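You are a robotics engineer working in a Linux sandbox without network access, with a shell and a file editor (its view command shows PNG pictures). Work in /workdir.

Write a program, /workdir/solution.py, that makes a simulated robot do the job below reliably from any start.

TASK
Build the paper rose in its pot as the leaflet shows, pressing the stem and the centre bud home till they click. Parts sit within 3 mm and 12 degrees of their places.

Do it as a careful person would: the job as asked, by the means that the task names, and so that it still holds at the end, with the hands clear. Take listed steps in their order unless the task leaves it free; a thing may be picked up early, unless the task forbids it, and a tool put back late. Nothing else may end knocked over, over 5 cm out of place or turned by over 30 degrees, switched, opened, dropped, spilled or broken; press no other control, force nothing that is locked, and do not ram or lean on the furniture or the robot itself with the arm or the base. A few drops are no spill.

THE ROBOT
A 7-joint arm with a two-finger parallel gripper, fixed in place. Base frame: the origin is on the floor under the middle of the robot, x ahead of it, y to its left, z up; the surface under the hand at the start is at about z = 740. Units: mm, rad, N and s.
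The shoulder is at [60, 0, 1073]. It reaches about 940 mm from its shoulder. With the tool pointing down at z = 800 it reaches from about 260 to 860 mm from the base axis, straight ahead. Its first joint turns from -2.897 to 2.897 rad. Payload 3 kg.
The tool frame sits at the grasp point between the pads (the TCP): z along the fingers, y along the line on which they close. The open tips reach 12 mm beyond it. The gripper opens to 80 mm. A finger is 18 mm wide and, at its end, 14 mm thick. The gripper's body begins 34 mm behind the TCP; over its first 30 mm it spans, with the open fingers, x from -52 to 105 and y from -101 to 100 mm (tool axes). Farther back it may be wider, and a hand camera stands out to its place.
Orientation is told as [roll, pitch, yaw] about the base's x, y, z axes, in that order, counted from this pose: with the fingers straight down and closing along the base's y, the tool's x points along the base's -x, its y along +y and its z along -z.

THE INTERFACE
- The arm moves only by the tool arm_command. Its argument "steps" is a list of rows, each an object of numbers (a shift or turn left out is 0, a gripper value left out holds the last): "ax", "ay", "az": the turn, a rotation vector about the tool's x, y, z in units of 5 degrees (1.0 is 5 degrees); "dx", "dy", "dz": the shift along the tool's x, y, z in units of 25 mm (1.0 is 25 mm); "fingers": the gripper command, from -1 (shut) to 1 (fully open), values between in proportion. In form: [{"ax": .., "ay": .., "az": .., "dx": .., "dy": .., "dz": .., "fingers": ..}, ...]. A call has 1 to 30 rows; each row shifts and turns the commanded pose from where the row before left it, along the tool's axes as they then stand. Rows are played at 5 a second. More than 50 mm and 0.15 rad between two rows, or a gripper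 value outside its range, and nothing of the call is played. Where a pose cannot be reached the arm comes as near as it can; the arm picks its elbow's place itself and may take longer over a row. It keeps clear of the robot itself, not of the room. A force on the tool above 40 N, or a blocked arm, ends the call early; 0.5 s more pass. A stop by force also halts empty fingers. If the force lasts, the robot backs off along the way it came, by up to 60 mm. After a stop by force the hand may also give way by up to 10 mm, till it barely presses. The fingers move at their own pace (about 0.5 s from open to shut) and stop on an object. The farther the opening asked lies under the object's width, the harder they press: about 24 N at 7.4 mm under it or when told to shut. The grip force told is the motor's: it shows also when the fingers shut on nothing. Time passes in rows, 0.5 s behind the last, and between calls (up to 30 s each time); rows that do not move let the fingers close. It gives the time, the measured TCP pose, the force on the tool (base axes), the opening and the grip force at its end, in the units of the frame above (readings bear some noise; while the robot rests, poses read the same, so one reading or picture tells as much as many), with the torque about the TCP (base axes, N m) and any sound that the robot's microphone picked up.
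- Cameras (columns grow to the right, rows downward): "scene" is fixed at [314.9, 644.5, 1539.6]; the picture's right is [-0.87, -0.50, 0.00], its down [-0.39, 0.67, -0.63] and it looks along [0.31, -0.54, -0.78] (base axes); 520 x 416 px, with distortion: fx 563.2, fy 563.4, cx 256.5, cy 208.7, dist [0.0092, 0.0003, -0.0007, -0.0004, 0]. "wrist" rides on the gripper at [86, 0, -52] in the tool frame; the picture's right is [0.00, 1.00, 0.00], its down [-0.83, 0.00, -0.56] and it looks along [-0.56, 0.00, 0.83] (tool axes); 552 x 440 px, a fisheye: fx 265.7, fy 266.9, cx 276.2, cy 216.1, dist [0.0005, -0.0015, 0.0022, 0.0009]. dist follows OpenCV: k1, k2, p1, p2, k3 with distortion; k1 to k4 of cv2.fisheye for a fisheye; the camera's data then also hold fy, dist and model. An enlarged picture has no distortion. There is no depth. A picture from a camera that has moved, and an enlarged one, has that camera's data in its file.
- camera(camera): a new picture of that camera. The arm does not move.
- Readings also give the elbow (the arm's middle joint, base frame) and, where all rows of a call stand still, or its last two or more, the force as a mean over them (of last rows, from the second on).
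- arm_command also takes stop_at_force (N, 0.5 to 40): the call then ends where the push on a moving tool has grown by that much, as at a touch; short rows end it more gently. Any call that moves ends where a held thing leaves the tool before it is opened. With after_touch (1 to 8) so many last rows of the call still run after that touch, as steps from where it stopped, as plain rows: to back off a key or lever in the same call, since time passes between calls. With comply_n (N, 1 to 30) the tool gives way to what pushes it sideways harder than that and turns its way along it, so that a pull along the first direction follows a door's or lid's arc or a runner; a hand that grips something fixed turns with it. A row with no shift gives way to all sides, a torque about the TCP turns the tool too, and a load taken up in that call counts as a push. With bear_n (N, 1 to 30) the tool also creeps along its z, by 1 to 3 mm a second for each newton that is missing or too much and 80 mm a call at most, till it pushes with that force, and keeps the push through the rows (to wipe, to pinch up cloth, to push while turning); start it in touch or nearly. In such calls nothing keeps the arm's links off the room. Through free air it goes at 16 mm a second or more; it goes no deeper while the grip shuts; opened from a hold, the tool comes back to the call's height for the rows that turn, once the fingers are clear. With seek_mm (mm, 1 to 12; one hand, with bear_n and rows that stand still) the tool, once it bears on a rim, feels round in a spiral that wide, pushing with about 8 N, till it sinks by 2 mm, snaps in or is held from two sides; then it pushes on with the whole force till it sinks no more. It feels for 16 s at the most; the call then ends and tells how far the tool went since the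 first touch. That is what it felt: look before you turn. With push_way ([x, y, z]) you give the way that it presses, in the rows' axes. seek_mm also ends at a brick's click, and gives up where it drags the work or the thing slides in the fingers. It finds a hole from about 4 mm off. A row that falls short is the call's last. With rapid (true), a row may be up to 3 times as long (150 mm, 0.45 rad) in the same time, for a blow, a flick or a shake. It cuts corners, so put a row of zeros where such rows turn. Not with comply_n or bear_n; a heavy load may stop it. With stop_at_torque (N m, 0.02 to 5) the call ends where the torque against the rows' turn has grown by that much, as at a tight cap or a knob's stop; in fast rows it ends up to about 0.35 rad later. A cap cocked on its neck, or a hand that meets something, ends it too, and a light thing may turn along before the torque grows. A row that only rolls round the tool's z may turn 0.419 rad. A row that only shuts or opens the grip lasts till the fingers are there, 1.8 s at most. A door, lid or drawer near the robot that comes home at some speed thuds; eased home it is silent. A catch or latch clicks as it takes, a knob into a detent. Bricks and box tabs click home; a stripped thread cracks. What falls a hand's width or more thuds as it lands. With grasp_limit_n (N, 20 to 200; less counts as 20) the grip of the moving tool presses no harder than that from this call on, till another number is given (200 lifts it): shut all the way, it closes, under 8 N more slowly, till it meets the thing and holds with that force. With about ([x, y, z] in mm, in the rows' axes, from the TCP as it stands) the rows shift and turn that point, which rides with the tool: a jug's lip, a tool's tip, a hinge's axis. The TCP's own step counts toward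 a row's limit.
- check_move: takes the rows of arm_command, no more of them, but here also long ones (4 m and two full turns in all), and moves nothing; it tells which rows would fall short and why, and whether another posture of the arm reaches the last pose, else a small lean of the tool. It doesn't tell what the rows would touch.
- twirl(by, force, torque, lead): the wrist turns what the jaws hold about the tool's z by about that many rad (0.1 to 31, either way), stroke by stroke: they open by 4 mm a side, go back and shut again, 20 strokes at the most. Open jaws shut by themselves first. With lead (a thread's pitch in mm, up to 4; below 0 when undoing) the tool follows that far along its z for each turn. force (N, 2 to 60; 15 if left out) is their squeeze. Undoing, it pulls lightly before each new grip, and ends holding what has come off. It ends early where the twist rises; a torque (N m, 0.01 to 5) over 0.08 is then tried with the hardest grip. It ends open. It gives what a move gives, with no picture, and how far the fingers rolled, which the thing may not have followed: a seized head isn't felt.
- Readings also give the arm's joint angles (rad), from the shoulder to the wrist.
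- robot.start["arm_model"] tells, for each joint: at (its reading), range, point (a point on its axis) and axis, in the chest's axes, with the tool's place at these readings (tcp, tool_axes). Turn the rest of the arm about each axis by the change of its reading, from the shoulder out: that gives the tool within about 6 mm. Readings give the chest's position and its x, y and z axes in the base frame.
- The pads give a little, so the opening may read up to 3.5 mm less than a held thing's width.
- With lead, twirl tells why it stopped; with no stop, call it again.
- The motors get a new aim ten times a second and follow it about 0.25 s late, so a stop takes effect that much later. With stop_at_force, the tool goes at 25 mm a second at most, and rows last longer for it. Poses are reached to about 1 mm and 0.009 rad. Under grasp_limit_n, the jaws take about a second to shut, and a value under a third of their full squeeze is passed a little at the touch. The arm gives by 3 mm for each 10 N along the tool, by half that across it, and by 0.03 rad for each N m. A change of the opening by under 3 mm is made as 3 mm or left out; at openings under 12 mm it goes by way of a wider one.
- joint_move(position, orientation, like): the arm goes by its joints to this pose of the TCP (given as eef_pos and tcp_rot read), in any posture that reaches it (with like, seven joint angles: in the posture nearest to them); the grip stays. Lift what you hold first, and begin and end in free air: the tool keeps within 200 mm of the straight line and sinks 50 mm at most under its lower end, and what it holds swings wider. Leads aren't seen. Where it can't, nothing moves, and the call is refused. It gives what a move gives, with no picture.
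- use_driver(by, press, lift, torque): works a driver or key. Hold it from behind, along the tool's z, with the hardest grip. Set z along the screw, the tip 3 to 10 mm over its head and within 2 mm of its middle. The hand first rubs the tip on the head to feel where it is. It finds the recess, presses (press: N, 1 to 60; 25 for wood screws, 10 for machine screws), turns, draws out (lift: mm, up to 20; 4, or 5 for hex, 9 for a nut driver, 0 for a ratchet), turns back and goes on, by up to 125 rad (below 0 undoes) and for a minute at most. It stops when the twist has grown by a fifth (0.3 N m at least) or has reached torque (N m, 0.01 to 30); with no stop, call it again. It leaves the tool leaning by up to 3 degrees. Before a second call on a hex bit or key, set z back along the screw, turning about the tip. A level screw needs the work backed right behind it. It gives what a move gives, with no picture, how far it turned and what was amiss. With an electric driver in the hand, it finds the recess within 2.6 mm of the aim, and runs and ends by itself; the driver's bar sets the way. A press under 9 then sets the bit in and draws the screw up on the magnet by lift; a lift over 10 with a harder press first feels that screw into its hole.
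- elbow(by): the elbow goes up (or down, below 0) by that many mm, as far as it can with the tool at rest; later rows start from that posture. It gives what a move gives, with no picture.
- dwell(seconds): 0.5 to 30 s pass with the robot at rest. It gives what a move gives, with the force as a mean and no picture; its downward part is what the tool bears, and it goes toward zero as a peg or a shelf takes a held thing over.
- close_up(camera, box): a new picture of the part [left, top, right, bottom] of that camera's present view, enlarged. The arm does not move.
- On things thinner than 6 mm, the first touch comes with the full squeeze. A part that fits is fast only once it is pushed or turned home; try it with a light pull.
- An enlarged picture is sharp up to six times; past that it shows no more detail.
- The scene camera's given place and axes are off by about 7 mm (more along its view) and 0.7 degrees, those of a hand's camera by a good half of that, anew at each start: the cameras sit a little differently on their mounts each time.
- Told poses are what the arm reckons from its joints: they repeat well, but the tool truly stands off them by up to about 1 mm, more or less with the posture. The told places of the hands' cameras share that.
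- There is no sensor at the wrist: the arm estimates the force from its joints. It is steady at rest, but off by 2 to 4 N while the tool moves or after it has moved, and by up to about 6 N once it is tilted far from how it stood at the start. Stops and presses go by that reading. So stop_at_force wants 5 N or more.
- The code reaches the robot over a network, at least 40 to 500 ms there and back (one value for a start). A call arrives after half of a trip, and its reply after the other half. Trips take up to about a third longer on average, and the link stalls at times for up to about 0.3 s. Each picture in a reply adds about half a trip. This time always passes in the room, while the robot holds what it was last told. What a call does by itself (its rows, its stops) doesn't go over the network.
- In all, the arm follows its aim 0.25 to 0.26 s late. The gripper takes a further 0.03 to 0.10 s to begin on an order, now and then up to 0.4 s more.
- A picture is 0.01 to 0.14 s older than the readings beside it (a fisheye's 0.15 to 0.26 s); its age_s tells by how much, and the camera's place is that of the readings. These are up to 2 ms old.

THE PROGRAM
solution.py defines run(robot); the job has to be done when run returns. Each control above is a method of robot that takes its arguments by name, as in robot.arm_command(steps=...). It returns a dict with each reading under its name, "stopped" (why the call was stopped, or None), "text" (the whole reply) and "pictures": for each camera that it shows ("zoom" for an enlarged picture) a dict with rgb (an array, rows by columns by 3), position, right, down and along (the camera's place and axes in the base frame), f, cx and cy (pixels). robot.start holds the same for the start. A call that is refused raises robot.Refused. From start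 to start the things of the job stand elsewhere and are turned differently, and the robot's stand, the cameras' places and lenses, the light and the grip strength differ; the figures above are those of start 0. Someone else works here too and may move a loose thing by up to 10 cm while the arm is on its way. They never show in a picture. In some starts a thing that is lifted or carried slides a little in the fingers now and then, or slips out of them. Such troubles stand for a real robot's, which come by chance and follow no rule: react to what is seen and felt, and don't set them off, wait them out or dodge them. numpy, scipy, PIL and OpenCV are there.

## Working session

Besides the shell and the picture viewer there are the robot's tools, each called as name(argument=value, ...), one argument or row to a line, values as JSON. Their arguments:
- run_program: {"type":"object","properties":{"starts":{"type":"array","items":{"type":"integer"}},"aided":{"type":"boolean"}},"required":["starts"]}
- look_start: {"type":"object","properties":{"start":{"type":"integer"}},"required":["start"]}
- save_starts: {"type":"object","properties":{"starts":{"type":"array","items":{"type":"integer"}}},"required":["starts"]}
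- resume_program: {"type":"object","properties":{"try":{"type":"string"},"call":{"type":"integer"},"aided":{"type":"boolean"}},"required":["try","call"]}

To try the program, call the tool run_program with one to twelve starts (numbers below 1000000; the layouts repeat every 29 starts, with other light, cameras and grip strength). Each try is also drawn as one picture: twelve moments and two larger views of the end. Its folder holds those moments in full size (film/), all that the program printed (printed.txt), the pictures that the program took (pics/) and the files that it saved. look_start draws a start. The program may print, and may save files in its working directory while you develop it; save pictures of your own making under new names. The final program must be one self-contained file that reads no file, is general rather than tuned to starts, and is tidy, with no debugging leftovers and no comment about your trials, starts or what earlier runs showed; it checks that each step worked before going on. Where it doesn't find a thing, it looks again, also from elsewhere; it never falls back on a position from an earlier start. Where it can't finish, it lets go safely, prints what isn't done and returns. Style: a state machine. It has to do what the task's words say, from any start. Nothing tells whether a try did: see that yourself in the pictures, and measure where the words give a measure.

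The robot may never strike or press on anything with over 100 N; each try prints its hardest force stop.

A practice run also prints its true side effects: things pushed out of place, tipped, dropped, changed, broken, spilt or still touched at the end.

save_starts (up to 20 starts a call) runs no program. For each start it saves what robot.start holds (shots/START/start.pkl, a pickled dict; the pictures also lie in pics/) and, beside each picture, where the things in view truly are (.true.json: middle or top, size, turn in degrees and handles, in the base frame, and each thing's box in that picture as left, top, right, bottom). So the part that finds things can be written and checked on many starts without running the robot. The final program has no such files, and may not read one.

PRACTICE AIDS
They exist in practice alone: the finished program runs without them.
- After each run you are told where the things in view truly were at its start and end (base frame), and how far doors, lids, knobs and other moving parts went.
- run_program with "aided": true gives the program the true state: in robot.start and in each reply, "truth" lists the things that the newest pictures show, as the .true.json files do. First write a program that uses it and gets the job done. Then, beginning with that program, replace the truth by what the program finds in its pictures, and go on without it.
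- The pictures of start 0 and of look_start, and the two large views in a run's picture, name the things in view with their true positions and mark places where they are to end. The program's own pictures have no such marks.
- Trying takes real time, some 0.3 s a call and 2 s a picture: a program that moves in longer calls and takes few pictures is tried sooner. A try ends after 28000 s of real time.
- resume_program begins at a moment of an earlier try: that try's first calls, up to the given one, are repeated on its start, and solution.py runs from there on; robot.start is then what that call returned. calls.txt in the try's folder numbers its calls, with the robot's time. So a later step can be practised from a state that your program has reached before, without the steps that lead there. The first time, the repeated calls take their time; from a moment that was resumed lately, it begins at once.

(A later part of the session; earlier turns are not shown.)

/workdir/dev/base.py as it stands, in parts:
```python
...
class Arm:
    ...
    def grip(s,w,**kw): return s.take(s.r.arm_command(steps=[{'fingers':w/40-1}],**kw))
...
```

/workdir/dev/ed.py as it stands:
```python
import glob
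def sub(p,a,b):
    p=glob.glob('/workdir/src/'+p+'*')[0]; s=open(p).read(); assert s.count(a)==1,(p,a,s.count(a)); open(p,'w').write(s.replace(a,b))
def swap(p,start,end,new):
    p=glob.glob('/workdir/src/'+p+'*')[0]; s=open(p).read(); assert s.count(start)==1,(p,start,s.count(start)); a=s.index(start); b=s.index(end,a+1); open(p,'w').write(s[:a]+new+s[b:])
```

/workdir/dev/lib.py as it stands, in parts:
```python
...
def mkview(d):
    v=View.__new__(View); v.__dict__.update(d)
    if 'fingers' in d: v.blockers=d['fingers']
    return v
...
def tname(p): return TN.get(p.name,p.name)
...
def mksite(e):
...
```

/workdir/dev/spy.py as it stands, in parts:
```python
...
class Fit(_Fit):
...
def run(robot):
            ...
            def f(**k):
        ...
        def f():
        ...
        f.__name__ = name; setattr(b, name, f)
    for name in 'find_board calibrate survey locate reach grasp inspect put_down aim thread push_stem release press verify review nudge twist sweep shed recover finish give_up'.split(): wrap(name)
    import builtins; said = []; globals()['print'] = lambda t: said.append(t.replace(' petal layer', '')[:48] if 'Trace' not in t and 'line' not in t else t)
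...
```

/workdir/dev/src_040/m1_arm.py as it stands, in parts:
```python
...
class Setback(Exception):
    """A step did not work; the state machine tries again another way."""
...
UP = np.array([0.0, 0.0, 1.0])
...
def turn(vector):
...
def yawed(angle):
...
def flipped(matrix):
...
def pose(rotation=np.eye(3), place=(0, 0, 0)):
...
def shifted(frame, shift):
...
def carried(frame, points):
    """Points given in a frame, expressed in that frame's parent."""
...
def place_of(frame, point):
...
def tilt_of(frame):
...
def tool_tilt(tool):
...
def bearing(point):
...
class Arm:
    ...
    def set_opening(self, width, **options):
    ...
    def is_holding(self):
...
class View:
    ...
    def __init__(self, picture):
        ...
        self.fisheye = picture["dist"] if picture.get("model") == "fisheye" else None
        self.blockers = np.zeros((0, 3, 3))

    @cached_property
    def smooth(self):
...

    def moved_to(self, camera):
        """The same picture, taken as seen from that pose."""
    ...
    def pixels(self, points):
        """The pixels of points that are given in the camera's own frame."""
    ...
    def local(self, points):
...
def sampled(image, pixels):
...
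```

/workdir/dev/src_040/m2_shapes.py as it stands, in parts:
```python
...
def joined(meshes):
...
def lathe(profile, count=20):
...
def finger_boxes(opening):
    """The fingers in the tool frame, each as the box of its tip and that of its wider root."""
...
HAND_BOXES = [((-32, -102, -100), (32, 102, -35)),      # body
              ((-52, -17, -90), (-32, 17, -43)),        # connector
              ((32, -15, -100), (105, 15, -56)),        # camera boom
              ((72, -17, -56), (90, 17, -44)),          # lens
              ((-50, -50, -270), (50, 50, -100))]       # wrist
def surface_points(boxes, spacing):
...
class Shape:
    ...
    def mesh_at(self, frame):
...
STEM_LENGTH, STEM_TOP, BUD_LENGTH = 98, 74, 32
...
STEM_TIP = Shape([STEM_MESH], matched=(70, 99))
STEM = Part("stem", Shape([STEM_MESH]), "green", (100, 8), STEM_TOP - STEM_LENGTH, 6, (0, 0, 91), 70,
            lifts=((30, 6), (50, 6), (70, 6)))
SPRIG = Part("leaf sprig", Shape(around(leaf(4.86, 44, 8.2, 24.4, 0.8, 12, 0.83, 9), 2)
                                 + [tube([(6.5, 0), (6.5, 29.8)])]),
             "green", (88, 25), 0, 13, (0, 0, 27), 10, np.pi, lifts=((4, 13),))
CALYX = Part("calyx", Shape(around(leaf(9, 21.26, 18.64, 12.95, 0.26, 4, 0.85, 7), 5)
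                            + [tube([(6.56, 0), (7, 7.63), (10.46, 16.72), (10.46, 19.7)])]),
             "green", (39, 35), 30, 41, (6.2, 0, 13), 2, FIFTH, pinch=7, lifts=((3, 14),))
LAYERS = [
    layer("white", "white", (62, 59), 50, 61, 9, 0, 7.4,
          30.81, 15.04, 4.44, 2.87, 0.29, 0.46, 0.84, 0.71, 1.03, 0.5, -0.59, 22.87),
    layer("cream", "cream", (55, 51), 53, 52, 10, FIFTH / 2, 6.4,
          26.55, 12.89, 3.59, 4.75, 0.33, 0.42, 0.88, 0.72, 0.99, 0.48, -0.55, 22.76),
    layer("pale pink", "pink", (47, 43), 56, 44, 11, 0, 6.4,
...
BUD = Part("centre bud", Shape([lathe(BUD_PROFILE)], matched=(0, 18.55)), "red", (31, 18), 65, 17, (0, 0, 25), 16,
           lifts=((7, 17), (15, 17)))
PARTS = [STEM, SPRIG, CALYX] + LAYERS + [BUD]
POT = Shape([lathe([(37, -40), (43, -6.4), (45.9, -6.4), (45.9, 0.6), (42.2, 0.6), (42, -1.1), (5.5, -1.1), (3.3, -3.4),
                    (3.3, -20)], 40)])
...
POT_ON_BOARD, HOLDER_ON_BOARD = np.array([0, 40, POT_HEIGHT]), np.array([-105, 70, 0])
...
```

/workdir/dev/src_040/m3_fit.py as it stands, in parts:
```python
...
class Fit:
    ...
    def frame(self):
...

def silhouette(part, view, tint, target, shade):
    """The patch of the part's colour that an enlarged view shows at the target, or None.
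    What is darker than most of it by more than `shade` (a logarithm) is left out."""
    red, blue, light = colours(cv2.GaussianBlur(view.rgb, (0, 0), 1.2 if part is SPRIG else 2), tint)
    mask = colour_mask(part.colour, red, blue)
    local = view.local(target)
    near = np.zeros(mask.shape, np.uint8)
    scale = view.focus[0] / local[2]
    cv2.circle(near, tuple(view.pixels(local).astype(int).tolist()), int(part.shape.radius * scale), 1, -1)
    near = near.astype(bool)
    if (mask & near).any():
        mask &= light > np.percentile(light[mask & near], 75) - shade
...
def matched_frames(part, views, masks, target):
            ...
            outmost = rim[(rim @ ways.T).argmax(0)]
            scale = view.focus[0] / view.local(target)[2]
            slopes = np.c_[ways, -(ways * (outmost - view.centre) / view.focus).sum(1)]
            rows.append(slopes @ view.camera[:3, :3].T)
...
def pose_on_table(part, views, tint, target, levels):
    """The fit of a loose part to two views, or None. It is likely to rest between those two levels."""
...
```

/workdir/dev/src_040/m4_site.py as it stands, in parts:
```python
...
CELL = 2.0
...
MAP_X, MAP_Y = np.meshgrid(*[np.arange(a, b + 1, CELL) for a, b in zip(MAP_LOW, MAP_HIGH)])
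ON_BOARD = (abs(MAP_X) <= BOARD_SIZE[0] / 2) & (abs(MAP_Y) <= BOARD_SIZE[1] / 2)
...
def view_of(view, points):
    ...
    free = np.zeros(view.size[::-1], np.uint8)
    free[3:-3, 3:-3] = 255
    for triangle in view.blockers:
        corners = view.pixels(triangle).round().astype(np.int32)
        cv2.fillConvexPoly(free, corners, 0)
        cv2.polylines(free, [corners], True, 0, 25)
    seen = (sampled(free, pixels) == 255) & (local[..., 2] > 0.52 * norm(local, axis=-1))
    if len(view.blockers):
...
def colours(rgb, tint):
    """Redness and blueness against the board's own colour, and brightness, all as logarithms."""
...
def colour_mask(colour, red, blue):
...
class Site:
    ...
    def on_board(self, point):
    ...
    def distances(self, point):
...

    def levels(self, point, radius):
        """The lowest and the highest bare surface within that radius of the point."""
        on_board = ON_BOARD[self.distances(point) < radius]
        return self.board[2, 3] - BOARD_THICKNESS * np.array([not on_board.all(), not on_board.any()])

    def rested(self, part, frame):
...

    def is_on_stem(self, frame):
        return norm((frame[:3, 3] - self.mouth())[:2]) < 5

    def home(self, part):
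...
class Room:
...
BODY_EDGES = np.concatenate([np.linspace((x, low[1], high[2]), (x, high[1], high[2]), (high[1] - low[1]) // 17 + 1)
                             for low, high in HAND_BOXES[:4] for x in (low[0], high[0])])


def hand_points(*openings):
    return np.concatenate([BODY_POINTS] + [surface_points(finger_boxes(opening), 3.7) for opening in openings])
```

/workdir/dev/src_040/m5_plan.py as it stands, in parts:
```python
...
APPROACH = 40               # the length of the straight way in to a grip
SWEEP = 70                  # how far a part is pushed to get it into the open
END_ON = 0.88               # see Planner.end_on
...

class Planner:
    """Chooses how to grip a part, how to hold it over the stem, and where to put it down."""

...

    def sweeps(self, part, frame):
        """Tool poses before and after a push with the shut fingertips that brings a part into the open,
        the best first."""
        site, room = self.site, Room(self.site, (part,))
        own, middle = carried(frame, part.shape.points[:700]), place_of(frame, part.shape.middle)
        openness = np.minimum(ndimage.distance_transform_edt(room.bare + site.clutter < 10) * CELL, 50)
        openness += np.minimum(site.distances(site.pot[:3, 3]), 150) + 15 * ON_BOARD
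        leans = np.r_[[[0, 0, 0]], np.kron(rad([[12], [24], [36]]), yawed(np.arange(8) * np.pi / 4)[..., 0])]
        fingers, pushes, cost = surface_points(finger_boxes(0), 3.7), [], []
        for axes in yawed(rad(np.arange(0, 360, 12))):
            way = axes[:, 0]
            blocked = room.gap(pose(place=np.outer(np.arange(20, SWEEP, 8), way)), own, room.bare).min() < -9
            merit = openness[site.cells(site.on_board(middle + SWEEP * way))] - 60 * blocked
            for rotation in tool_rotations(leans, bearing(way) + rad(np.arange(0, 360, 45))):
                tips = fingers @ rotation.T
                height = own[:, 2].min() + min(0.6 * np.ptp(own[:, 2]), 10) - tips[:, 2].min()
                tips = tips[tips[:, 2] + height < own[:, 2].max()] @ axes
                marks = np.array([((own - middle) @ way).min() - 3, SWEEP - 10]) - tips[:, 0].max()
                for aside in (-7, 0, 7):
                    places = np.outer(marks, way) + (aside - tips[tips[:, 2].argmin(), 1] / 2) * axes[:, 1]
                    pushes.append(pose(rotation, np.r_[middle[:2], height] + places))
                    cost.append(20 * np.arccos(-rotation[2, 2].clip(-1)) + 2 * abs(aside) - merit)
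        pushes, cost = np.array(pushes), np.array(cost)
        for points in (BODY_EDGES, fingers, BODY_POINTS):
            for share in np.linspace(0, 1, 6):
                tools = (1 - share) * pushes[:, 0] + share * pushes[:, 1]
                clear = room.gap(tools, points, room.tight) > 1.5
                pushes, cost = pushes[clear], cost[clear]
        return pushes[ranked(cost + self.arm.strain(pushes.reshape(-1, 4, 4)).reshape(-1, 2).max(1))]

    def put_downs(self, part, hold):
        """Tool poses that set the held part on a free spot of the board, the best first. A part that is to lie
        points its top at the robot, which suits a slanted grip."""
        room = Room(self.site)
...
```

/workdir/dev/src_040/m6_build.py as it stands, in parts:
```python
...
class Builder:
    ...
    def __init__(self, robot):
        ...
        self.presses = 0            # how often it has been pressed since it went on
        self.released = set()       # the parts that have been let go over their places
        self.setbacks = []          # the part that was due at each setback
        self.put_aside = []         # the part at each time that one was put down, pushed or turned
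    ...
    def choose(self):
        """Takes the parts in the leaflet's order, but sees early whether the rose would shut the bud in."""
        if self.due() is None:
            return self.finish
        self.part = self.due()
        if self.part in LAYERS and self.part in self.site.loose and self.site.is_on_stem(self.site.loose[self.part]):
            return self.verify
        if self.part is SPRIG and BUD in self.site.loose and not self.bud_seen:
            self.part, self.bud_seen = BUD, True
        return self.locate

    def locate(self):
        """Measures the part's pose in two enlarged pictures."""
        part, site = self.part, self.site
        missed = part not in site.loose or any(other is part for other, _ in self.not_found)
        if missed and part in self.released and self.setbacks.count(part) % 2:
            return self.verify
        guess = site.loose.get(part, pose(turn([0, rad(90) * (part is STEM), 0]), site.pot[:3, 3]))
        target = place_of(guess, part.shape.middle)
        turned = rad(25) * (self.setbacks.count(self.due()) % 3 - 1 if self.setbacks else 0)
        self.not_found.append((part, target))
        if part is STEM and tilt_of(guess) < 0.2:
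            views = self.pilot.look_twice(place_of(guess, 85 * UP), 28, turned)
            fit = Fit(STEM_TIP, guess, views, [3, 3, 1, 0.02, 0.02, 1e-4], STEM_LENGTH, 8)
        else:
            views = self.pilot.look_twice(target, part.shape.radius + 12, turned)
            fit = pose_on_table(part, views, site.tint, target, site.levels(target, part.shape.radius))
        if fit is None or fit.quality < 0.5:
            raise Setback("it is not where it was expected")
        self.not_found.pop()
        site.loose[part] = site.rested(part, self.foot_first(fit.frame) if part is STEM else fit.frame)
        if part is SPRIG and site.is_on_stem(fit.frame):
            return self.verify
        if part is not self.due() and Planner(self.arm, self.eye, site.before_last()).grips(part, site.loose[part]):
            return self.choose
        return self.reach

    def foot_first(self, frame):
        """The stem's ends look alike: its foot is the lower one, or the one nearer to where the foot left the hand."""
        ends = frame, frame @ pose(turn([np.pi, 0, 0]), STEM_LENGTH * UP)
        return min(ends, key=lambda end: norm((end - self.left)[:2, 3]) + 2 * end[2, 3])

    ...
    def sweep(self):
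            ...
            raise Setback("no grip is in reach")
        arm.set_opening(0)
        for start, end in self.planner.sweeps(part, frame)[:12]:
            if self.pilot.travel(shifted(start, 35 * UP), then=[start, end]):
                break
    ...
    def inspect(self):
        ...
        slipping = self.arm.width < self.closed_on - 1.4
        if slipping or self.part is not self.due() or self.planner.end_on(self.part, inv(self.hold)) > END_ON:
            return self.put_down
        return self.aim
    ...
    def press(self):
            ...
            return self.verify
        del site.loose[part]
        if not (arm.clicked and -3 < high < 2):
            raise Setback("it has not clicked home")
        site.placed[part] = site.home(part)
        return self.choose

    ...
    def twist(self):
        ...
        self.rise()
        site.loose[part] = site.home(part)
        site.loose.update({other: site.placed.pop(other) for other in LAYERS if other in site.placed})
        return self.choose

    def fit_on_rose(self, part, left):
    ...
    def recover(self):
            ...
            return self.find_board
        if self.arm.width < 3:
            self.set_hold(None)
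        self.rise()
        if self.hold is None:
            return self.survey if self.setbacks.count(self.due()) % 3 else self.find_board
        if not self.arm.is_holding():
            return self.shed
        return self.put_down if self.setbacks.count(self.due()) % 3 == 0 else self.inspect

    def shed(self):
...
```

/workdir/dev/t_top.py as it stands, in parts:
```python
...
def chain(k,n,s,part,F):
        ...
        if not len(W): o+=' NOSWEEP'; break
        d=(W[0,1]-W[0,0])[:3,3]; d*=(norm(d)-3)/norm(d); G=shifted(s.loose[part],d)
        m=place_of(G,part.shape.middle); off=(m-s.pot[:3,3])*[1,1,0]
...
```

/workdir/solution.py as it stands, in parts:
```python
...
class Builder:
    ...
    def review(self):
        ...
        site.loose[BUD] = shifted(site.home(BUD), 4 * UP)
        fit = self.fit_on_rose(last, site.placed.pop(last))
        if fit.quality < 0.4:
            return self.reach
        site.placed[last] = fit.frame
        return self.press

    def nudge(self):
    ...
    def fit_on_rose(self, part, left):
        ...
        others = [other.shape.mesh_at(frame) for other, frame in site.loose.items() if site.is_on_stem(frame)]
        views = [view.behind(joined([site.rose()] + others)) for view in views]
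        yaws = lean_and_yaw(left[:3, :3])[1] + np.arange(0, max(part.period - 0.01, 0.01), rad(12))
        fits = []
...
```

```bash
cd /workdir/dev; python - <<'E'
from ed import *
swap('m5','    def sweeps(self, part, frame):','    def put_downs(self','''    def sweeps(self, part, frame):
        """Tool poses before and after a push with the shut fingertips that brings a part further into the open,
        the best first."""
        site, room = self.site, Room(self.site, (part,))
        own, middle = carried(frame, part.shape.points[:700]), place_of(frame, part.shape.middle)
        openness = site.openness(room.bare)
        leans = np.r_[[[0, 0, 0]], np.kron(rad([[10], [20], [30], [42]]), yawed(np.arange(12) * np.pi / 6)[..., 0])]
        rotations = tool_rotations(leans, rad(np.arange(0, 360, 15)))
        strain = self.arm.strain(pose(rotations, middle - 30 * yawed(bearing(middle))[:, 0]))
        rotations, strain = rotations[np.isfinite(strain)], strain[np.isfinite(strain)]
        pushes, cost = [np.zeros((0, 2, 4, 4))], [np.zeros(0)]
        for axes in yawed(rad(np.arange(0, 360, 15))):
            starts, poorness = push_starts(own, middle, axes, rotations)
            poorness = (poorness + strain).ravel()
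            for length in range(0, SWEEP + 1, 10):
                shift = length * axes[:, 0]
                for points in (BODY_EDGES, SHUT_FINGERS, BODY_POINTS):
                    clear = room.gap(shifted(starts, shift), points, room.tight) > 1.5
                    clear = np.flatnonzero(clear)[::1 + clear.sum() // 500]
                    starts, poorness = starts[clear], poorness[clear]
                gain = np.ptp(openness[site.cells(site.on_board(middle + [0 * shift, shift]))])
                if room.gap(pose(place=shift)[None], own, room.bare)[0] < -9 and length > 10:
                    gain -= 60
                if length > 10:
                    best = ranked(poorness)[:40]
                    pushes.append(np.stack([starts[best], shifted(starts[best], shift)], 1))
                    cost.append(poorness[best] - openness[site.cells(site.on_board(middle + shift))])
                    if room.gap(pose(place=shift)[None], own, room.bare)[0] < -9:
                        cost[-1] += 60
        pushes, cost = np.concatenate(pushes), np.concatenate(cost)
        return pushes[ranked(cost + self.arm.strain(pushes.reshape(-1, 4, 4)).reshape(-1, 2).max(1))]

''')
sub('m5','''                gain = np.ptp(openness[site.cells(site.on_board(middle + [0 * shift, shift]))])
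                if room.gap(pose(place=shift)[None], own, room.bare)[0] < -9 and length > 10:
                    gain -= 60
''','')
sub('m5','''class Planner:
''','''def push_starts(own, middle, axes, rotations):
    """Tool poses that put the shut fingertips just behind a part's points, for a push along the first of the axes,
    and how poor each is: a flat face that meets the part low and in its middle is best."""
    tips, low, high = SHUT_FINGERS @ flipped(rotations) @ axes, own[:, 2].min(), own[:, 2].max()
    starts, cost = [], []
    for share in (0.45, 0.7):
        height = low + share * (high - low) - tips[..., 2].min(1)
        ahead = np.where(tips[..., 2] + height[:, None] < high, tips[..., 0], -np.inf)
        face = np.where(ahead > ahead.max(1, keepdims=True) - 2, tips[..., 1], np.nan)
        behind = ((own - middle) @ axes[:, 0]).min() - 3 - ahead.max(1)
        for aside in (-6, 0, 6):
            places = np.c_[behind, aside - np.nanmean(face, 1), height - middle[2]]
            starts.append(pose(rotations, middle + places @ axes.T))
            cost.append(20 * tool_tilt(starts[-1]) + 2 * abs(aside) + 40 * share - 2 * np.nanstd(face, 1))
    return np.concatenate(starts), np.array(cost)


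class Planner:
''')
sub('m4','''def hand_points(*openings):''','''SHUT_FINGERS = surface_points(finger_boxes(0), 3.7)


def hand_points(*openings):''')
sub('m4','''for low, high in HAND_BOXES[:4] for x in (low[0], high[0])])


SHUT''','''for low, high in HAND_BOXES[:4] for x in (low[0], high[0])])
SHUT''')
sub('m4','''    def levels(self, point, radius):''','''    def openness(self, heights):
        """For each cell, how well a part that lay there could be got at."""
        free = ndimage.distance_transform_edt(heights + self.clutter < 10) * CELL
        beyond = np.maximum(self.distances(np.zeros(3)) - 780, 0)
        return np.minimum(free, 50) + np.minimum(self.distances(self.pot[:3, 3]), 150) + 15 * ON_BOARD - 0.4 * beyond

    def levels(self, point, radius):''')
E
export OMP_NUM_THREADS=1; (timeout 560 python t_top.py near k 0 1 9 18 27 44 45 49 50 54 70 71 77 78 85 > /tmp/z1.txt &  timeout 560 python t_top.py zone k 0 6 7 24 32 41 43 46 61 68 88 92 97 99 102 106 107 119 > /tmp/z2.txt; wait); cat /tmp/z1.txt /tmp/z2.txt
```

```text
ok  0 47 calyx t0 [-65. 126.] R819  1513->[-130.  109.] l20 4s
BAD 1 55 calyx t0 [-61. 106.] R896  NOSWEEP 2s
ok  9 63 red p t77 [ 35. 116.] R799  998->[102. 116.] l30 5s
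ok  18 62 red p t77 [ 26. 128.] R746  1017->[ 93. 127.] l30 5s
BAD 27 63 calyx t180 [  1. 150.] R839  45->[-16. 150.] l20 5->[  0. 154.] l30 2->[-16. 159.] l30 NOSWEEP 9s
ok  44 62 deep  t0 [-23. 104.] R724  255->[ 11. 137.] l30 4s
ok  45 56 red p t77 [ 27. 126.] R753  1542->[ 94. 126.] l0 5s
ok  49 32 calyx t48 [-65.  84.] R723  2242->[-64. 121.] l20 5165->[-131.  121.] l10 15s
BAD 50 65 red p t77 [ -9. 161.] R836  6->[  8. 161.] l30 26->[ -9. 161.] l20 6->[  8. 161.] l30 26->[ -9. 161.] l20 6->[  8. 161.] l30 26->[ -9. 161.] l20 15s
BAD 54 30 centr t89 [ 41. 106.] R815  155->[ 22. 125.] l10 11->[  5. 129.] l20 NOSWEEP 8s
BAD 70 60 red p t0 [-62.  91.] R833  54->[-58. 108.] l20 77->[-46. 120.] l20 44->[-31. 128.] l20 NOSWEEP 12s
BAD 71 74 cream t0 [ 42. 108.] R830  679->[ 34. 122.] l20 504->[ 17. 127.] l10 172->[  2. 135.] l20 31->[-24. 142.] l20 18->[ -7. 147.] l20 8->[-24. 147.] l30 23s
BAD 77 58 centr t89 [ 40. 120.] R747  445->[ 25. 128.] l20 35->[  8. 128.] l20 NOSWEEP 13s
ok  78 51 calyx t48 [  9. 144.] R808  987->[ 64. 129.] l20 4633->[121. 129.] l20 3531->[186. 112.] l30 15s
ok  85 32 calyx t48 [ 18. 145.] R766  809->[ 84. 144.] l10 4230->[101. 149.] l0 2922->[168. 148.] l20 3838->[233. 130.] l10 21s
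BAD 0 72 pale  t0 [ 27. 110.] R827  192->[ 10. 114.] l30 53->[ -7. 114.] l20 1->[-23. 110.] l30 15->[ -7. 114.] l20 1->[-23. 110.] l30 15->[ -7. 114.] l20 21s
BAD 6 53 red p t0 [-43.  99.] R871  NOSWEEP 3s
BAD 7 108 centr t89 [ 13. 164.] R863  8->[ -4. 164.] l20 16->[ 13. 164.] l20 8->[ -4. 164.] l20 16->[ 13. 164.] l20 8->[ -4. 164.] l20 16->[ 13. 164.] l20 15s
BAD 24 57 centr t89 [-23. 153.] R902  NOSWEEP 2s
ok  32 70 calyx t48 [-44. 101.] R891  33->[-36. 116.] l20 19->[-72. 106.] l20 173->[-136.   88.] l20 1102->[-183.   40.] l30 18s
ok  41 32 centr t89 [119. 150.] R782  3106->[151. 131.] l10 6s
ok  43 48 centr t89 [114. 143.] R907  689->[109. 126.] l30 2156->[167.  93.] l20 11s
BAD 46 55 deep  t0 [-57.  87.] R876  NOSWEEP 2s
BAD 61 53 centr t89 [ 43. 105.] R885  14->[ 28. 114.] l20 NOSWEEP 4s
BAD 68 55 centr t89 [43. 88.] R867  8->[27. 93.] l30 NOSWEEP 4s
BAD 88 55 calyx t180 [47. 96.] R867  98->[ 40. 122.] l30 91->[ 24. 126.] l20 5->[  7. 126.] l30 NOSWEEP 8s
ok  92 108 calyx t48 [ 75. 163.] R848  2380->[140. 146.] l30 5246->[149. 131.] l20 5301->[166.  67.] l20 23s
ok  97 71 cream t0 [  5. 161.] R883  186->[-42. 161.] l20 101->[-59. 161.] l20 5s
BAD 99 103 centr t89 [  3. 159.] R896  NOSWEEP 2s
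BAD 102 53 calyx t0 [-51. 100.] R873  15->[-42. 115.] l20 4->[-27. 124.] l20 NOSWEEP 8s
BAD 106 57 red p t0 [ -9. 158.] R888  NOSWEEP 2s
BAD 107 56 centr t89 [-21. 163.] R782  1->[ -5. 167.] l20 NOSWEEP 5s
BAD 119 53 red p t77 [-89. 115.] R903  143->[-77. 127.] l30 71->[-73. 144.] l30 5->[-68. 160.] l30 NOSWEEP 12s
```

```bash
cd /workdir/dev; python - <<'E'
from ed import *
swap('m5','    def sweeps(self, part, frame):','    def put_downs(self','''    def sweeps(self, part, frame):
        """Pushes that bring a part further into the open, the best first: the opening, and the tool's poses before
        and after. They are made with the shut fingertips, or with one finger of the open hand."""
        site, room = self.site, Room(self.site, (part,))
        own, middle = carried(frame, part.shape.points[:700]), place_of(frame, part.shape.middle)
        openness, pushes, cost = site.openness(room.bare), [], []
        leans = np.r_[[[0, 0, 0]], np.kron(rad([[10], [20], [30], [42]]), yawed(np.arange(12) * np.pi / 6)[..., 0])]
        rotations = tool_rotations(leans, rad(np.arange(0, 360, 15)))
        strain = self.arm.strain(pose(rotations, middle - 60 * yawed(bearing(middle))[:, 0]))
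        rotations, strain = rotations[np.isfinite(strain)], strain[np.isfinite(strain)]
        for (opening, side), axes in product(((0, 0), (80, -1), (80, 1)), yawed(rad(np.arange(0, 360, 15)))):
            fingers = surface_points(finger_boxes(opening), 3.7)
            starts, poorness = push_starts(own, middle, axes, rotations, fingers[side * fingers[:, 1] >= 0])
            poorness = (poorness + strain).ravel() + opening / 8
            for shift in np.outer(np.arange(0, SWEEP + 1, 10), axes[:, 0]):
                for points in (BODY_EDGES, fingers[::9], BODY_POINTS[::9], fingers, BODY_POINTS):
                    clear = np.flatnonzero(room.gap(shifted(starts, shift), points, room.tight) > 1.5)
                    clear = clear[::1 + len(clear) * len(points) // 500000]
                    starts, poorness = starts[clear], poorness[clear]
                blocked = room.gap(pose(place=[shift]), own, room.bare)[0] < -9
                merit = openness[site.cells(site.on_board(middle + shift))] - 60 * blocked
                for index in ranked(poorness)[:12 * (norm(shift) > 15)]:
                    pushes.append((opening, starts[index], shifted(starts[index], shift)))
                    cost.append(poorness[index] - merit)
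        strain = self.arm.strain(np.reshape([push[1:] for push in pushes], (-1, 4, 4))).reshape(-1, 2).max(1)
        return [pushes[index] for index in ranked(cost + strain)]

''')
sub('m5','''def push_starts(own, middle, axes, rotations):
    """Tool poses that put the shut fingertips just behind a part's points, for a push along the first of the axes,
    and how poor each is: a flat face that meets the part low and in its middle is best."""
    tips, low, high = SHUT_FINGERS @ flipped(rotations) @ axes, own[:, 2].min(), own[:, 2].max()''','''def push_starts(own, middle, axes, rotations, finger):
    """Tool poses that put a finger's points just behind a part's own, for a push along the first of the axes,
    and how poor each is: a flat face that meets the part low and in its middle is best."""
    tips, low, high = finger @ flipped(rotations) @ axes, own[:, 2].min(), own[:, 2].max()''')
sub('m4','''
SHUT_FINGERS = surface_points(finger_boxes(0), 3.7)''','')
swap('m4','    def openness(self, heights):','    def levels(','''    def openness(self, heights):
        """For each cell, how well a part that lay there could be got at: least so between pot and leaflet."""
        free = ndimage.distance_transform_edt(heights + self.clutter < 10) * CELL
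        aside = np.hypot(MAP_X - POT_ON_BOARD[0], np.minimum(MAP_Y - POT_ON_BOARD[1], 0))
        beyond = np.maximum(self.distances(np.zeros(3)) - 780, 0)
        return np.minimum(free, 50) + np.minimum(aside, 150) + 15 * ON_BOARD - 0.4 * beyond

''')
E
sed -i 's/d=(W\[0,1\]-W\[0,0\])/d=(W[0][2]-W[0][1])/; s/l%.0f.%(len(W),s.on_board(place_of(G,part.shape.middle))\[:2\].round(),np.degrees(tool_tilt(W\[0,0\])))/l%.0f o%d'"'"'%(len(W),s.on_board(place_of(G,part.shape.middle))[:2].round(),np.degrees(tool_tilt(W[0][1])),W[0][0])/' t_top.py
export OMP_NUM_THREADS=1; (timeout 570 python t_top.py near k 1 27 44 49 50 54 70 71 77 78 85 > /tmp/z1.txt 2>&1 &  timeout 570 python t_top.py zone k 0 6 7 24 46 61 68 88 97 99 102 106 107 119 > /tmp/z2.txt 2>&1; wait); cat /tmp/z1.txt /tmp/z2.txt
```

```text
BAD 1 55 calyx t0 [-61. 106.] R896  5->[-57. 123.] l10 o80 NOSWEEP 14s
ok  27 63 calyx t180 [  1. 150.] R839  573->[ 65. 133.] l30 o80 6s
ok  44 62 deep  t0 [-23. 104.] R724  858->[-90. 105.] l20 o80 8s
ok  49 32 calyx t48 [-65.  84.] R723  3336->[-130.   67.] l10 o0 4405->[-158.  117.] l10 o0 28s
ok  50 65 red p t77 [ -9. 161.] R836  206->[-35. 168.] l20 o80 373->[-99. 150.] l30 o80 3295->[-164.  132.] l10 o0 19s
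ok  54 30 centr t89 [ 41. 106.] R815  204->[89. 59.] l10 o80 7s
ok  70 60 red p t0 [-62.  91.] R833  99->[-74.  79.] l20 o0 8s
ok  71 74 cream t0 [ 42. 108.] R830  775->[109. 108.] l0 o80 8s
ok  77 58 centr t89 [ 40. 120.] R747  1345->[107. 120.] l10 o80 4739->[164. 120.] l0 o0 26s
ok  78 51 calyx t48 [  9. 144.] R808  2049->[ 74. 127.] l20 o80 4739->[141. 127.] l10 o0 3898->[205. 109.] l0 o0 48s
ok  85 32 calyx t48 [ 18. 145.] R766  2024->[ 84. 144.] l10 o80 4694->[151. 144.] l20 o0 4476->[216. 126.] l10 o0 43s
ok  0 72 pale  t0 [ 27. 110.] R827  310->[ 94. 110.] l0 o80 10s
BAD 6 53 red p t0 [-43.  99.] R871  2->[-28. 108.] l10 o80 NOSWEEP 13s
ok  7 108 centr t89 [ 13. 164.] R863  187->[ 60. 164.] l20 o80 717->[101. 124.] l20 o80 3369->[159.  90.] l10 o0 24s
BAD 24 57 centr t89 [-23. 153.] R902  NOSWEEP 3s
BAD 46 55 deep  t0 [-57.  87.] R876  NOSWEEP 4s
BAD 61 53 centr t89 [ 43. 105.] R885  2->[ 31. 117.] l42 o80 NOSWEEP 9s
BAD 68 55 centr t89 [43. 88.] R867  40->[ 31. 100.] l10 o80 NOSWEEP 8s
BAD 88 55 calyx t180 [47. 96.] R867  140->[ 39. 111.] l10 o80 26->[ 24. 119.] l20 o0 7->[  9. 128.] l10 o80 NOSWEEP 20s
ok  97 71 cream t0 [  5. 161.] R883  298->[ 70. 143.] l20 o80 5s
BAD 99 103 centr t89 [  3. 159.] R896  NOSWEEP 3s
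BAD 102 53 calyx t0 [-51. 100.] R873  24->[-42. 115.] l0 o80 7->[-26. 120.] l20 o0 NOSWEEP 24s
BAD 106 57 red p t0 [ -9. 158.] R888  NOSWEEP 4s
BAD 107 56 centr t89 [-21. 163.] R782  122->[-38. 163.] l10 o80 234->[-21. 163.] l20 o0 122->[-38. 163.] l10 o80 234->[-21. 163.] l20 o0 122->[-38. 163.] l10 o80 234->[-21. 163.] l20 o0 37s
ok  119 53 red p t77 [-89. 115.] R903  61->[-101.  127.] l10 o80 13s
```

```bash
cd /workdir/dev; python - <<'E'
from ed import *
sub('m5','''            poorness = (poorness + strain).ravel() + opening / 8
''','''            poorness, blocked = (poorness + strain).ravel() + opening / 8, False
''')
sub('m5','''                blocked = room.gap(pose(place=[shift]), own, room.bare)[0] < -9
                merit = openness[site.cells(site.on_board(middle + shift))] - 60 * blocked
                for index in ranked(poorness)[:12 * (norm(shift) > 15)]:
''','''                if norm(shift) < 15:
                    continue
                blocked |= room.gap(pose(place=[shift]), own, room.bare)[0] < -9
                merit = openness[site.cells(site.on_board(middle + shift))] - 60 * blocked
                for index in ranked(poorness)[:12]:
''')
sub('m6','''        arm.set_opening(0)
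        for start, end in self.planner.sweeps(part, frame)[:12]:
            if self.pilot''','''        for opening, start, end in self.planner.sweeps(part, frame)[:12]:
            arm.set_opening(opening)
            if self.pilot''')
sub('m5','SWEEP = 70                  # how far a part is pushed to get it into the open','SWEEP = 70                  # the longest push that brings a part into the open')
E
cat > t_plaster.py <<'E'
from lib import *
for d in sorted(glob.glob('/workdir/runs/039_start*')+glob.glob('/workdir/runs/040_start*')):
    L=pickle.load(open(d+'/log.pkl','rb'))
    e=next(e for e in L if e['state']=='verify' and e['part']=='leaf sprig'); s=mksite(e); f=max(e['fits'],key=lambda f:f['q']); o=''
    pl=[];lf=[]
    for v in f['views']:
        v=mkview(v); r,b,l=colours(cv2.GaussianBlur(v.rgb,(0,0),2),s.tint)
        def drawn_(m):
            im=np.zeros(r.shape,np.uint8)
            for t in v.pixels(v.local(m[0]))[m[1]]: cv2.fillConvexPoly(im,t.round().astype(np.int32),1)
            return im
        sp=drawn_(joined([SPRIG.shape.mesh_at(f['frame']),STEM.shape.mesh_at(s.placed[STEM])]))
        disc=drawn_((carried(s.pot,lathe([(0.01,-1),(38,-1)])[0]),lathe([(0.01,-1),(38,-1)])[1]))
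        a=(disc>0)&(cv2.dilate(sp,np.ones((15,15)))==0); c=cv2.erode(sp,np.ones((9,9)))>0
        pl.append(np.c_[r[a],b[a]]); lf.append(np.c_[r[c],b[c]])
    pl=np.concatenate(pl); lf=np.concatenate(lf)
    print(d[-7:],'plaster red',np.percentile(pl[:,0],[2,50]).round(2),'blue',np.percentile(pl[:,1],[2,50]).round(2),'green share %.2f'%colour_mask('green',*pl.T).mean(),'| sprig red',np.percentile(lf[:,0],[50,95]).round(2),'blue',np.percentile(lf[:,1],[50,95]).round(2))
E
OMP_NUM_THREADS=1 python t_plaster.py
```

```text
start48 plaster red [-0.16 -0.13] blue [-0.72 -0.58] green share 0.00 | sprig red [-0.32 -0.28] blue [-0.99 -0.82]
start49 plaster red [-0.14 -0.13] blue [-0.68 -0.54] green share 0.00 | sprig red [-0.29 -0.26] blue [-0.95 -0.77]
start50 plaster red [-0.16 -0.14] blue [-0.71 -0.59] green share 0.00 | sprig red [-0.3  -0.26] blue [-0.93 -0.8 ]
start51 plaster red [-0.17 -0.14] blue [-0.69 -0.58] green share 0.01 | sprig red [-0.31 -0.27] blue [-0.94 -0.8 ]
start52 plaster red [-0.15 -0.13] blue [-0.67 -0.56] green share 0.00 | sprig red [-0.29 -0.25] blue [-0.87 -0.73]
start53 plaster red [-0.16 -0.13] blue [-0.72 -0.5 ] green share 0.00 | sprig red [-0.3  -0.26] blue [-0.95 -0.79]
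start54 plaster red [-0.17 -0.14] blue [-0.72 -0.62] green share 0.03 | sprig red [-0.33 -0.28] blue [-1.   -0.83]
start55 plaster red [-0.15 -0.12] blue [-0.71 -0.63] green share 0.01 | sprig red [-0.3  -0.25] blue [-1.02 -0.75]
start56 plaster red [-0.15 -0.13] blue [-0.65 -0.55] green share 0.00 | sprig red [-0.29 -0.26] blue [-0.94 -0.77]
start57 plaster red [-0.16 -0.13] blue [-0.77 -0.59] green share 0.00 | sprig red [-0.33 -0.28] blue [-1.07 -0.84]
start60 plaster red [-0.15 -0.13] blue [-0.68 -0.53] green share 0.00 | sprig red [-0.3  -0.26] blue [-0.99 -0.8 ]
start62 plaster red [-0.15 -0.13] blue [-0.72 -0.62] green share 0.00 | sprig red [-0.32 -0.28] blue [-1.02 -0.82]
start63 plaster red [-0.16 -0.14] blue [-0.71 -0.5 ] green share 0.01 | sprig red [-0.31 -0.28] blue [-0.95 -0.8 ]
start64 plaster red [-0.16 -0.14] blue [-0.69 -0.59] green share 0.00 | sprig red [-0.32 -0.28] blue [-0.97 -0.81]
start65 plaster red [-0.15 -0.13] blue [-0.68 -0.59] green share 0.00 | sprig red [-0.32 -0.28] blue [-0.94 -0.79]
start66 plaster red [-0.17 -0.14] blue [-0.8 -0.6] green share 0.01 | sprig red [-0.33 -0.29] blue [-1.03 -0.84]
start67 plaster red [-0.16 -0.14] blue [-0.77 -0.6 ] green share 0.00 | sprig red [-0.14 -0.02] blue [-0.6  -0.08]
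start68 plaster red [-0.16 -0.14] blue [-0.7  -0.59] green share 0.00 | sprig red [-0.32 -0.28] blue [-1.   -0.82]
start69 plaster red [-0.15 -0.13] blue [-0.7  -0.54] green share 0.00 | sprig red [-0.31 -0.26] blue [-0.95 -0.78]
start70 plaster red [-0.16 -0.14] blue [-0.73 -0.54] green share 0.01 | sprig red [-0.31 -0.28] blue [-0.99 -0.8 ]
start75 plaster red [-0.15 -0.13] blue [-0.76 -0.59] green share 0.00 | sprig red [-0.31 -0.27] blue [-1.03 -0.85]
```

```bash
cd /workdir/dev; python - <<'E'
from ed import *
# --- views
sub('m1','''    def moved_to(self, camera):''','''    def covered(self, triangles, margin):
        """The pixels that triangles in the camera's own frame cover, with a margin round them."""
        image = np.zeros(self.size[::-1], np.uint8)
        for corners in self.pixels(triangles).round().astype(np.int32):
            cv2.fillConvexPoly(image, corners, 1)
            cv2.polylines(image, [corners], True, 1, 2 * margin + 1)
        return image > 0

    def apart_from(self, mesh):
        """The same picture, in which the colour of a mesh is not to be taken for another thing's."""
        view = copy(self)
        view.taken = self.covered(self.local(mesh[0])[mesh[1]], 4)
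        return view

    def scale_at(self, point):
        """Pixels to the mm at that point."""
        return self.focus[0] / self.local(point)[2]

    def moved_to(self, camera):''')
sub('m1','''        self.blockers = np.zeros((0, 3, 3))
''','''        self.blockers = np.zeros((0, 3, 3))
        self.taken = np.False_
''')
sub('m4','''    free[3:-3, 3:-3] = 255
    for triangle in view.blockers:
        corners = view.pixels(triangle).round().astype(np.int32)
        cv2.fillConvexPoly(free, corners, 0)
        cv2.polylines(free, [corners], True, 0, 25)
''','''    free[3:-3, 3:-3] = 255
    free[view.covered(view.blockers, 12)] = 0
''')
sub('m3','''def silhouette(part, view, tint, target, shade):
    """The patch of the part's colour that an enlarged view shows at the target, or None.
    What is darker than most of it by more than `shade` (a logarithm) is left out."""
    red, blue, light = colours(cv2.GaussianBlur(view.rgb, (0, 0), 1.2 if part is SPRIG else 2), tint)
    mask = colour_mask(part.colour, red, blue)
    local = view.local(target)
    near = np.zeros(mask.shape, np.uint8)
    scale = view.focus[0] / local[2]
    cv2.circle(near, tuple(view.pixels(local).astype(int).tolist()), int(part.shape.radius * scale), 1, -1)
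    near = near.astype(bool)
''','''def own_colour(part, view, tint):
    """Which pixels of an enlarged view have the part's colour, and how bright each pixel is."""
    red, blue, light = colours(cv2.GaussianBlur(view.rgb, (0, 0), 1.2 if part is SPRIG else 2), tint)
    return colour_mask(part.colour, red, blue) & ~view.taken, light


def likeliest_spot(part, views, tint, spots):
    """That one of the spots round which the views show most of the part's colour."""
    shares = []
    for view in views:
        blur = 0.4 * part.shape.radius * view.scale_at(spots[0])
        share = ndimage.gaussian_filter(own_colour(part, view, tint)[0].astype(np.float32), blur, mode="constant")
        shares.append(sampled(share, view.pixels(view.local(spots[None]))))
    return spots[np.prod(shares, 0).argmax()]


def silhouette(part, view, tint, target, shade):
    """The patch of the part's colour that an enlarged view shows at the target, or None.
    What is darker than most of it by more than `shade` (a logarithm) is left out."""
    (mask, light), scale = own_colour(part, view, tint), view.scale_at(target)
    near = norm(np.indices(view.size).T - view.pixels(view.local(target)), axis=-1) < part.shape.radius * scale
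''')
sub('m3','''            scale = view.focus[0] / view.local(target)[2]
''','''            scale = view.scale_at(target)
''')
# --- site
sub('m4','''        """The lowest and the highest bare surface within that radius of the point."""
''','''        """The lowest and the highest bare surface within that radius of the point."""
        if self.is_over_pot(point):
            return self.pot[2, 3] + np.array([-1.1, 0.6])
''')
sub('m4','''    def is_on_stem(self, frame):
        return norm((frame[:3, 3] - self.mouth())[:2]) < 5
''','''    def off_stem(self, point):
        return norm((point - self.mouth())[:2])

    def is_on_stem(self, frame):
        return self.off_stem(frame[:3, 3]) < 5

    def is_over_pot(self, point):
        return self.off_stem(point) < 50 and point[2] > self.pot[2, 3] - 5

    def in_sight(self):
        """The placed parts that can turn on the stem and are not hidden under the petals."""
        return {part for part in LAYERS if part in self.placed} or {SPRIG, CALYX} & set(self.placed)
''')
# --- builder
sub('m6','''        self.released = set()       # the parts that have been let go over their places
''','''        self.released = set()       # the parts that have left the hand over their places
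        self.shaken = False         # whether a falling part may have struck the rose
        self.doubted = set()        # the placed parts that are to be looked at again
''')
sub('m6','''        """Takes the parts in the leaflet's order, but sees early whether the rose would shut the bud in."""
        if self.due() is None:
            return self.finish
        self.part = self.due()
        if self.part in LAYERS and self.part in self.site.loose and self.site.is_on_stem(self.site.loose[self.part]):
            return self.verify
        if self.part is SPRIG and BUD in self.site.loose and not self.bud_seen:
            self.part, self.bud_seen = BUD, True
        return self.locate

    def locate(self):
        """Measures the part's pose in two enlarged pictures."""
        part, site = self.part, self.site
        missed = part not in site.loose or any(other is part for other, _ in self.not_found)
        if missed and part in self.released and self.setbacks.count(part) % 2:
            return self.verify
        guess = site.loose.get(part, pose(turn([0, rad(90) * (part is STEM), 0]), site.pot[:3, 3]))
        target = place_of(guess, part.shape.middle)
        turned = rad(25) * (self.setbacks.count(self.due()) % 3 - 1 if self.setbacks else 0)
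        self.not_found.append((part, target))
        if part is STEM and tilt_of(guess) < 0.2:
            views = self.pilot.look_twice(place_of(guess, 85 * UP), 28, turned)
            fit = Fit(STEM_TIP, guess, views, [3, 3, 1, 0.02, 0.02, 1e-4], STEM_LENGTH, 8)
        else:
            views = self.pilot.look_twice(target, part.shape.radius + 12, turned)
            fit = pose_on_table(part, views, site.tint, target, site.levels(target, part.shape.radius))
        if fit is None or fit.quality < 0.5:
            raise Setback("it is not where it was expected")
        self.not_found.pop()
        site.loose[part] = site.rested(part, self.foot_first(fit.frame) if part is STEM else fit.frame)
        if part is SPRIG and site.is_on_stem(fit.frame):
            return self.verify
''','''        """Takes the parts in the leaflet's order, but sees early whether the rose would shut the bud in."""
        site = self.site
        if self.due() is None:
            return self.finish
        part = self.part = next(part for part in PARTS if part not in site.placed or part in self.doubted)
        if part in self.doubted:
            self.doubted.remove(part)
            site.loose[part] = site.placed.pop(part)
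            return self.verify
        missed = part not in site.loose or any(other is part for other, _ in self.not_found)
        if missed and part in self.released and self.setbacks.count(part) % 2:
            return self.verify
        if part is SPRIG and BUD in site.loose and not self.bud_seen:
            self.part, self.bud_seen = BUD, True
        return self.locate if self.part in site.loose else self.seek

    def look_at(self, target, radius):
        """Two enlarged pictures of a loose thing, from other sides after each setback."""
        site, turned = self.site, rad(25) * (self.setbacks.count(self.due()) % 3 - 1 if self.setbacks else 0)
        views = self.pilot.look_twice(target, radius, turned)
        if site.placed and site.is_over_pot(target):
            views = [view.behind(site.rose()) for view in views]
            if self.part.colour == "green":
                views = [view.apart_from(site.rose((POT,))) for view in views]
        return views

    def seek(self):
        """Looks for a lost part on the pot's top, where wide pictures do not tell it from the rose."""
        part, site = self.part, self.site
        if part is CALYX:
            left = site.placed.pop(SPRIG)
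            site.placed[SPRIG] = self.fit_on_rose(SPRIG, left).frame
        spots = carried(site.pot, list(product(range(-34, 35, 2), range(-34, 35, 2), [10])))
        spot = likeliest_spot(part, self.look_at(spots.mean(0), 64), site.tint, spots)
        site.loose[part] = pose(turn([0, rad(90) * (part is STEM), 0]), spot) @ pose(place=-part.shape.middle)
        return self.locate

    def locate(self):
        """Measures the part's pose in two enlarged pictures."""
        part, site, guess = self.part, self.site, self.site.loose[self.part]
        target = place_of(guess, part.shape.middle)
        self.not_found.append((part, target))
        if part is STEM and tilt_of(guess) < 0.2:
            views = self.look_at(place_of(guess, 85 * UP), 28)
            fit = Fit(STEM_TIP, guess, views, [3, 3, 1, 0.02, 0.02, 1e-4], STEM_LENGTH, 8)
        else:
            views = self.look_at(target, part.shape.radius + 12)
            fit = pose_on_table(part, views, site.tint, target, site.levels(target, part.shape.radius))
        if fit is None or fit.quality < 0.5:
            raise Setback("it is not where it was expected")
        self.not_found.pop()
        site.loose[part] = site.rested(part, self.foot_first(fit.frame) if part is STEM else fit.frame)
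        if part is SPRIG and site.is_on_stem(fit.frame):
            return self.verify
        if self.shaken and not site.is_over_pot(fit.frame[:3, 3]):
            self.shaken, self.doubted = False, site.in_sight()
            return self.choose
''')
sub('m6','''        if slipping or self.part is not self.due() or self.planner.end_on(self.part, inv(self.hold)) > END_ON:
''','''        early = self.shaken or self.part is not self.due()
        if slipping or early or self.planner.end_on(self.part, inv(self.hold)) > END_ON:
''')
sub('m6','''        site.loose[part] = site.home(part)
        site.loose.update({other: site.placed.pop(other) for other in LAYERS if other in site.placed})
        return self.choose
''','''        del site.loose[part]
        site.placed[part] = site.home(part)
        self.doubted = site.in_sight()
        return self.choose
''')
sub('m6','''        if self.arm.width < 3:
            self.set_hold(None)
        self.rise()
        if self.hold is None:
            return self.survey if self.setbacks.count(self.due()) % 3 else self.find_board
        if not self.arm.is_holding():
            return self.shed
        return self.put_down if self.setbacks.count(self.due()) % 3 == 0 else self.inspect
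''','''        if self.hold is not None and not self.arm.is_holding():
            self.note_fall()
        self.rise()
        if self.hold is None:
            return self.survey if self.setbacks.count(self.due()) % 3 else self.find_board
        if not self.arm.is_holding():
            return self.shed
        return self.put_down if self.setbacks.count(self.due()) % 3 == 0 else self.inspect

    def note_fall(self):
        """A part that has slipped near the rose may have struck it, or have gone on by itself."""
        aside = self.site.off_stem(place_of(self.arm.tool, self.hold[:3, 3]))
        self.shaken |= aside < 120 and SPRIG in self.site.placed
        if aside < 30:
            self.released.add(self.part)
        if self.arm.width < 3:
            self.set_hold(None)
''')
E
sed -i 's/survey locate reach/survey seek locate reach/' spy.py; sed -i "s/    if 'fingers' in d: v.blockers=d\['fingers'\]/    if 'fingers' in d: v.blockers=d['fingers']\n    if 'taken' not in d: v.taken=np.False_/" lib.py; cat sab2.py; cat rep.py; cat yaws.py
```

```text
# ---- harness: wrong turns and forced sweeps
_aim, _reach, DONE = Builder.aim, Builder.reach, set()
def aim(self):
    r = _aim(self)
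    if self.part in LAYERS and r == self.thread:
        g = self.goal @ pose(yawed(rad([20, -25, 33, -17, 27][(LAYERS.index(self.part) + int(self.site.pot[1, 3])) % 5])))
        if np.isfinite(self.arm.strain((g @ inv(self.hold))[None])[0]): self.goal = g
    return r
def reach(self):
    if self.part not in DONE and self.part in (LAYERS[0],):
        DONE.add(self.part); return self.sweep
    return _reach(self)
Builder.aim, Builder.reach = aim, reach
"""Summary of runs: end state against the truth, misses in threading."""
import sys,glob,re,pickle,numpy as np
for d in sorted(sum([glob.glob('/workdir/runs/%s_start*'%r) for r in sys.argv[1:]],[]),key=lambda d:int(d.split('start')[1])):
    o=[];feel=[]
    for l in open(d+'/trace.txt'):
        w=l.split()
        if w[0]=='feel': feel.append(('T' if w[1]=='True' else '')+re.sub(r'\s+',' ',l[l.index('['):].strip()).replace('[ ','['))
        elif w[0] in('call','check:'):
            if 'stopped' in l and 'changed by as much' not in l: o.append('STOP(%s)'%l[l.index('stopped')+8:][:70].strip())
        else:
            if w[2]=='thread' and len(feel)>4: o.append(w[3]+''.join(feel[:-1][:4]))
            if w[2]=='put_down': o.append('put:'+w[3])
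            if 'SETBACK' in l: o.append('%s/%s!'%(w[2],w[3]))
            if w[2]=='thread' and w[3]=='centr': o.append('bud'+re.search(r'tilt(\S+)',l).group(1))
            feel=[]
    print(d.split('start')[1],' '.join(o))
from lib import *
for d in sorted(glob.glob('/workdir/runs/%s_start*'%sys.argv[1])):
    L=pickle.load(open(d+'/log.pkl','rb')); T=[l for l in open(d+'/trace.txt') if l[0]!=' ']; print(d)
    for e,l in zip(L,T):
        if e['state'] in sys.argv[2].split():
            t=e['truth']; py=t['plaster-filled flower pot']['yaw']
            print(' ',e['call'],e['state'],e['part'][:5],[int(wrapped(t[tname(p)]['yaw']-py,180 if p is SPRIG else 72)) for p in PARTS[1:8] if tname(p) in t and norm(np.subtract(t[tname(p)]['centre'],t['plaster-filled flower pot']['centre'])[:2])<4],l.split('tilt')[0].split()[-1],e['res'][:50])
```

```bash
cd /workdir/dev; python - <<'E'
from ed import *
sub('m6','''            left = site.placed.pop(SPRIG)
            site.placed[SPRIG] = self.fit_on_rose(SPRIG, left).frame
''','''            site.placed[SPRIG] = self.fit_on_rose(SPRIG, site.placed[SPRIG]).frame
            self.shaken = True
''')
sub('m6','''        fit = self.fit_on_rose(last, site.placed.pop(last))
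        if fit.quality < 0.4:
            return self.reach
        site.placed[last] = fit.frame
        return self.press
''','''        if self.fit_on_rose(last, site.placed[last]).quality > 0.4:
            return self.press
        del site.placed[last]
        return self.reach
''')
sub('m6','''        views = [view.behind(joined([site.rose()] + others)) for view in views]
''','''        views = [view.behind(joined([site.rose((part,))] + others)) for view in views]
''')
E
cat > sab3.py <<'E'


# ---- development: lets chosen parts fall near the rose, to practise recovery
_aim3 = Builder.aim; FELL = []
def aim(self):
    r = _aim3(self); part = self.part
    if r != self.thread or FELL.count(part) >= FALL.count(part.name[:2]): return r
    FELL.append(part); rnd = np.random.default_rng(int(self.site.board[0, 3] * 100) + len(FELL) + SEED)
    for _ in range(20):
        off = yawed(rnd.uniform(*np.radians(ARC)))[:, 0] * rnd.uniform(*RANGE)
        if self.pilot.travel(shifted(self.goal @ inv(self.hold), self.site.board[:3, :3] @ off + (CLEAR + (55 if part is STEM else 0)) * UP)): break
    self.arm.set_opening(self.grip.width + GAPE); self.arm.settle(); self.arm.set_opening(0)
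    raise Setback("SAB %s" % off[:2].round())
Builder.aim = aim
E
cat > ../mk3.sh <<'E'
#!/bin/bash
cd /workdir; cat src/m[1-6]*.py dev/sab3.py > solution.py
echo "FALL = '$1'.split(); RANGE = ($2); ARC = (${3:-0,360}); SEED = ${4:-0}" >> solution.py; cat dev/spy.py >> solution.py; python -m py_compile solution.py && wc -l solution.py
E
chmod +x ../mk3.sh; ../mk3.sh "le le ca ca ca" "14,32"
cat > story.py <<'E'
from lib import *
for d in sorted(sum([glob.glob('/workdir/runs/%s_start*'%r) for r in sys.argv[1].split()],[])):
    if len(sys.argv)>2 and d.split('start')[1] not in sys.argv[2:]: continue
    L=pickle.load(open(d+'/log.pkl','rb')); o=d[14:]; on=False
    for i,e in enumerate(L):
        if e['res'] and not on or 'SAB' in e['res']:
            on=True; p=next(q for q in PARTS if q.name==e['part']); nx=next((x for x in L[i+1:] if x['state'] in('locate','verify','seek')),L[-1]); t=nx['truth'].get(tname(p))
            o+='\n  %d %s %s -> %s t%s:'%(e['call'],p.name[:5],e['res'][8:28],(place_of(inv(e['site']['board']),t['centre'])-[0,40,0]).round(),t.get('tilt')); continue
        if on and e['state'] not in('recover','survey','shed','release'):
            o+=' '+e['state'][:4]+('' if e['part']==p.name else '/'+e['part'][:2])+('!' if e['res'] else '')
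            if p.name in e['site']['placed'] and e['state'] in('verify','press'): on=False; o+=' DONE'
    print(o)
E
```

```text
2206 solution.py
```

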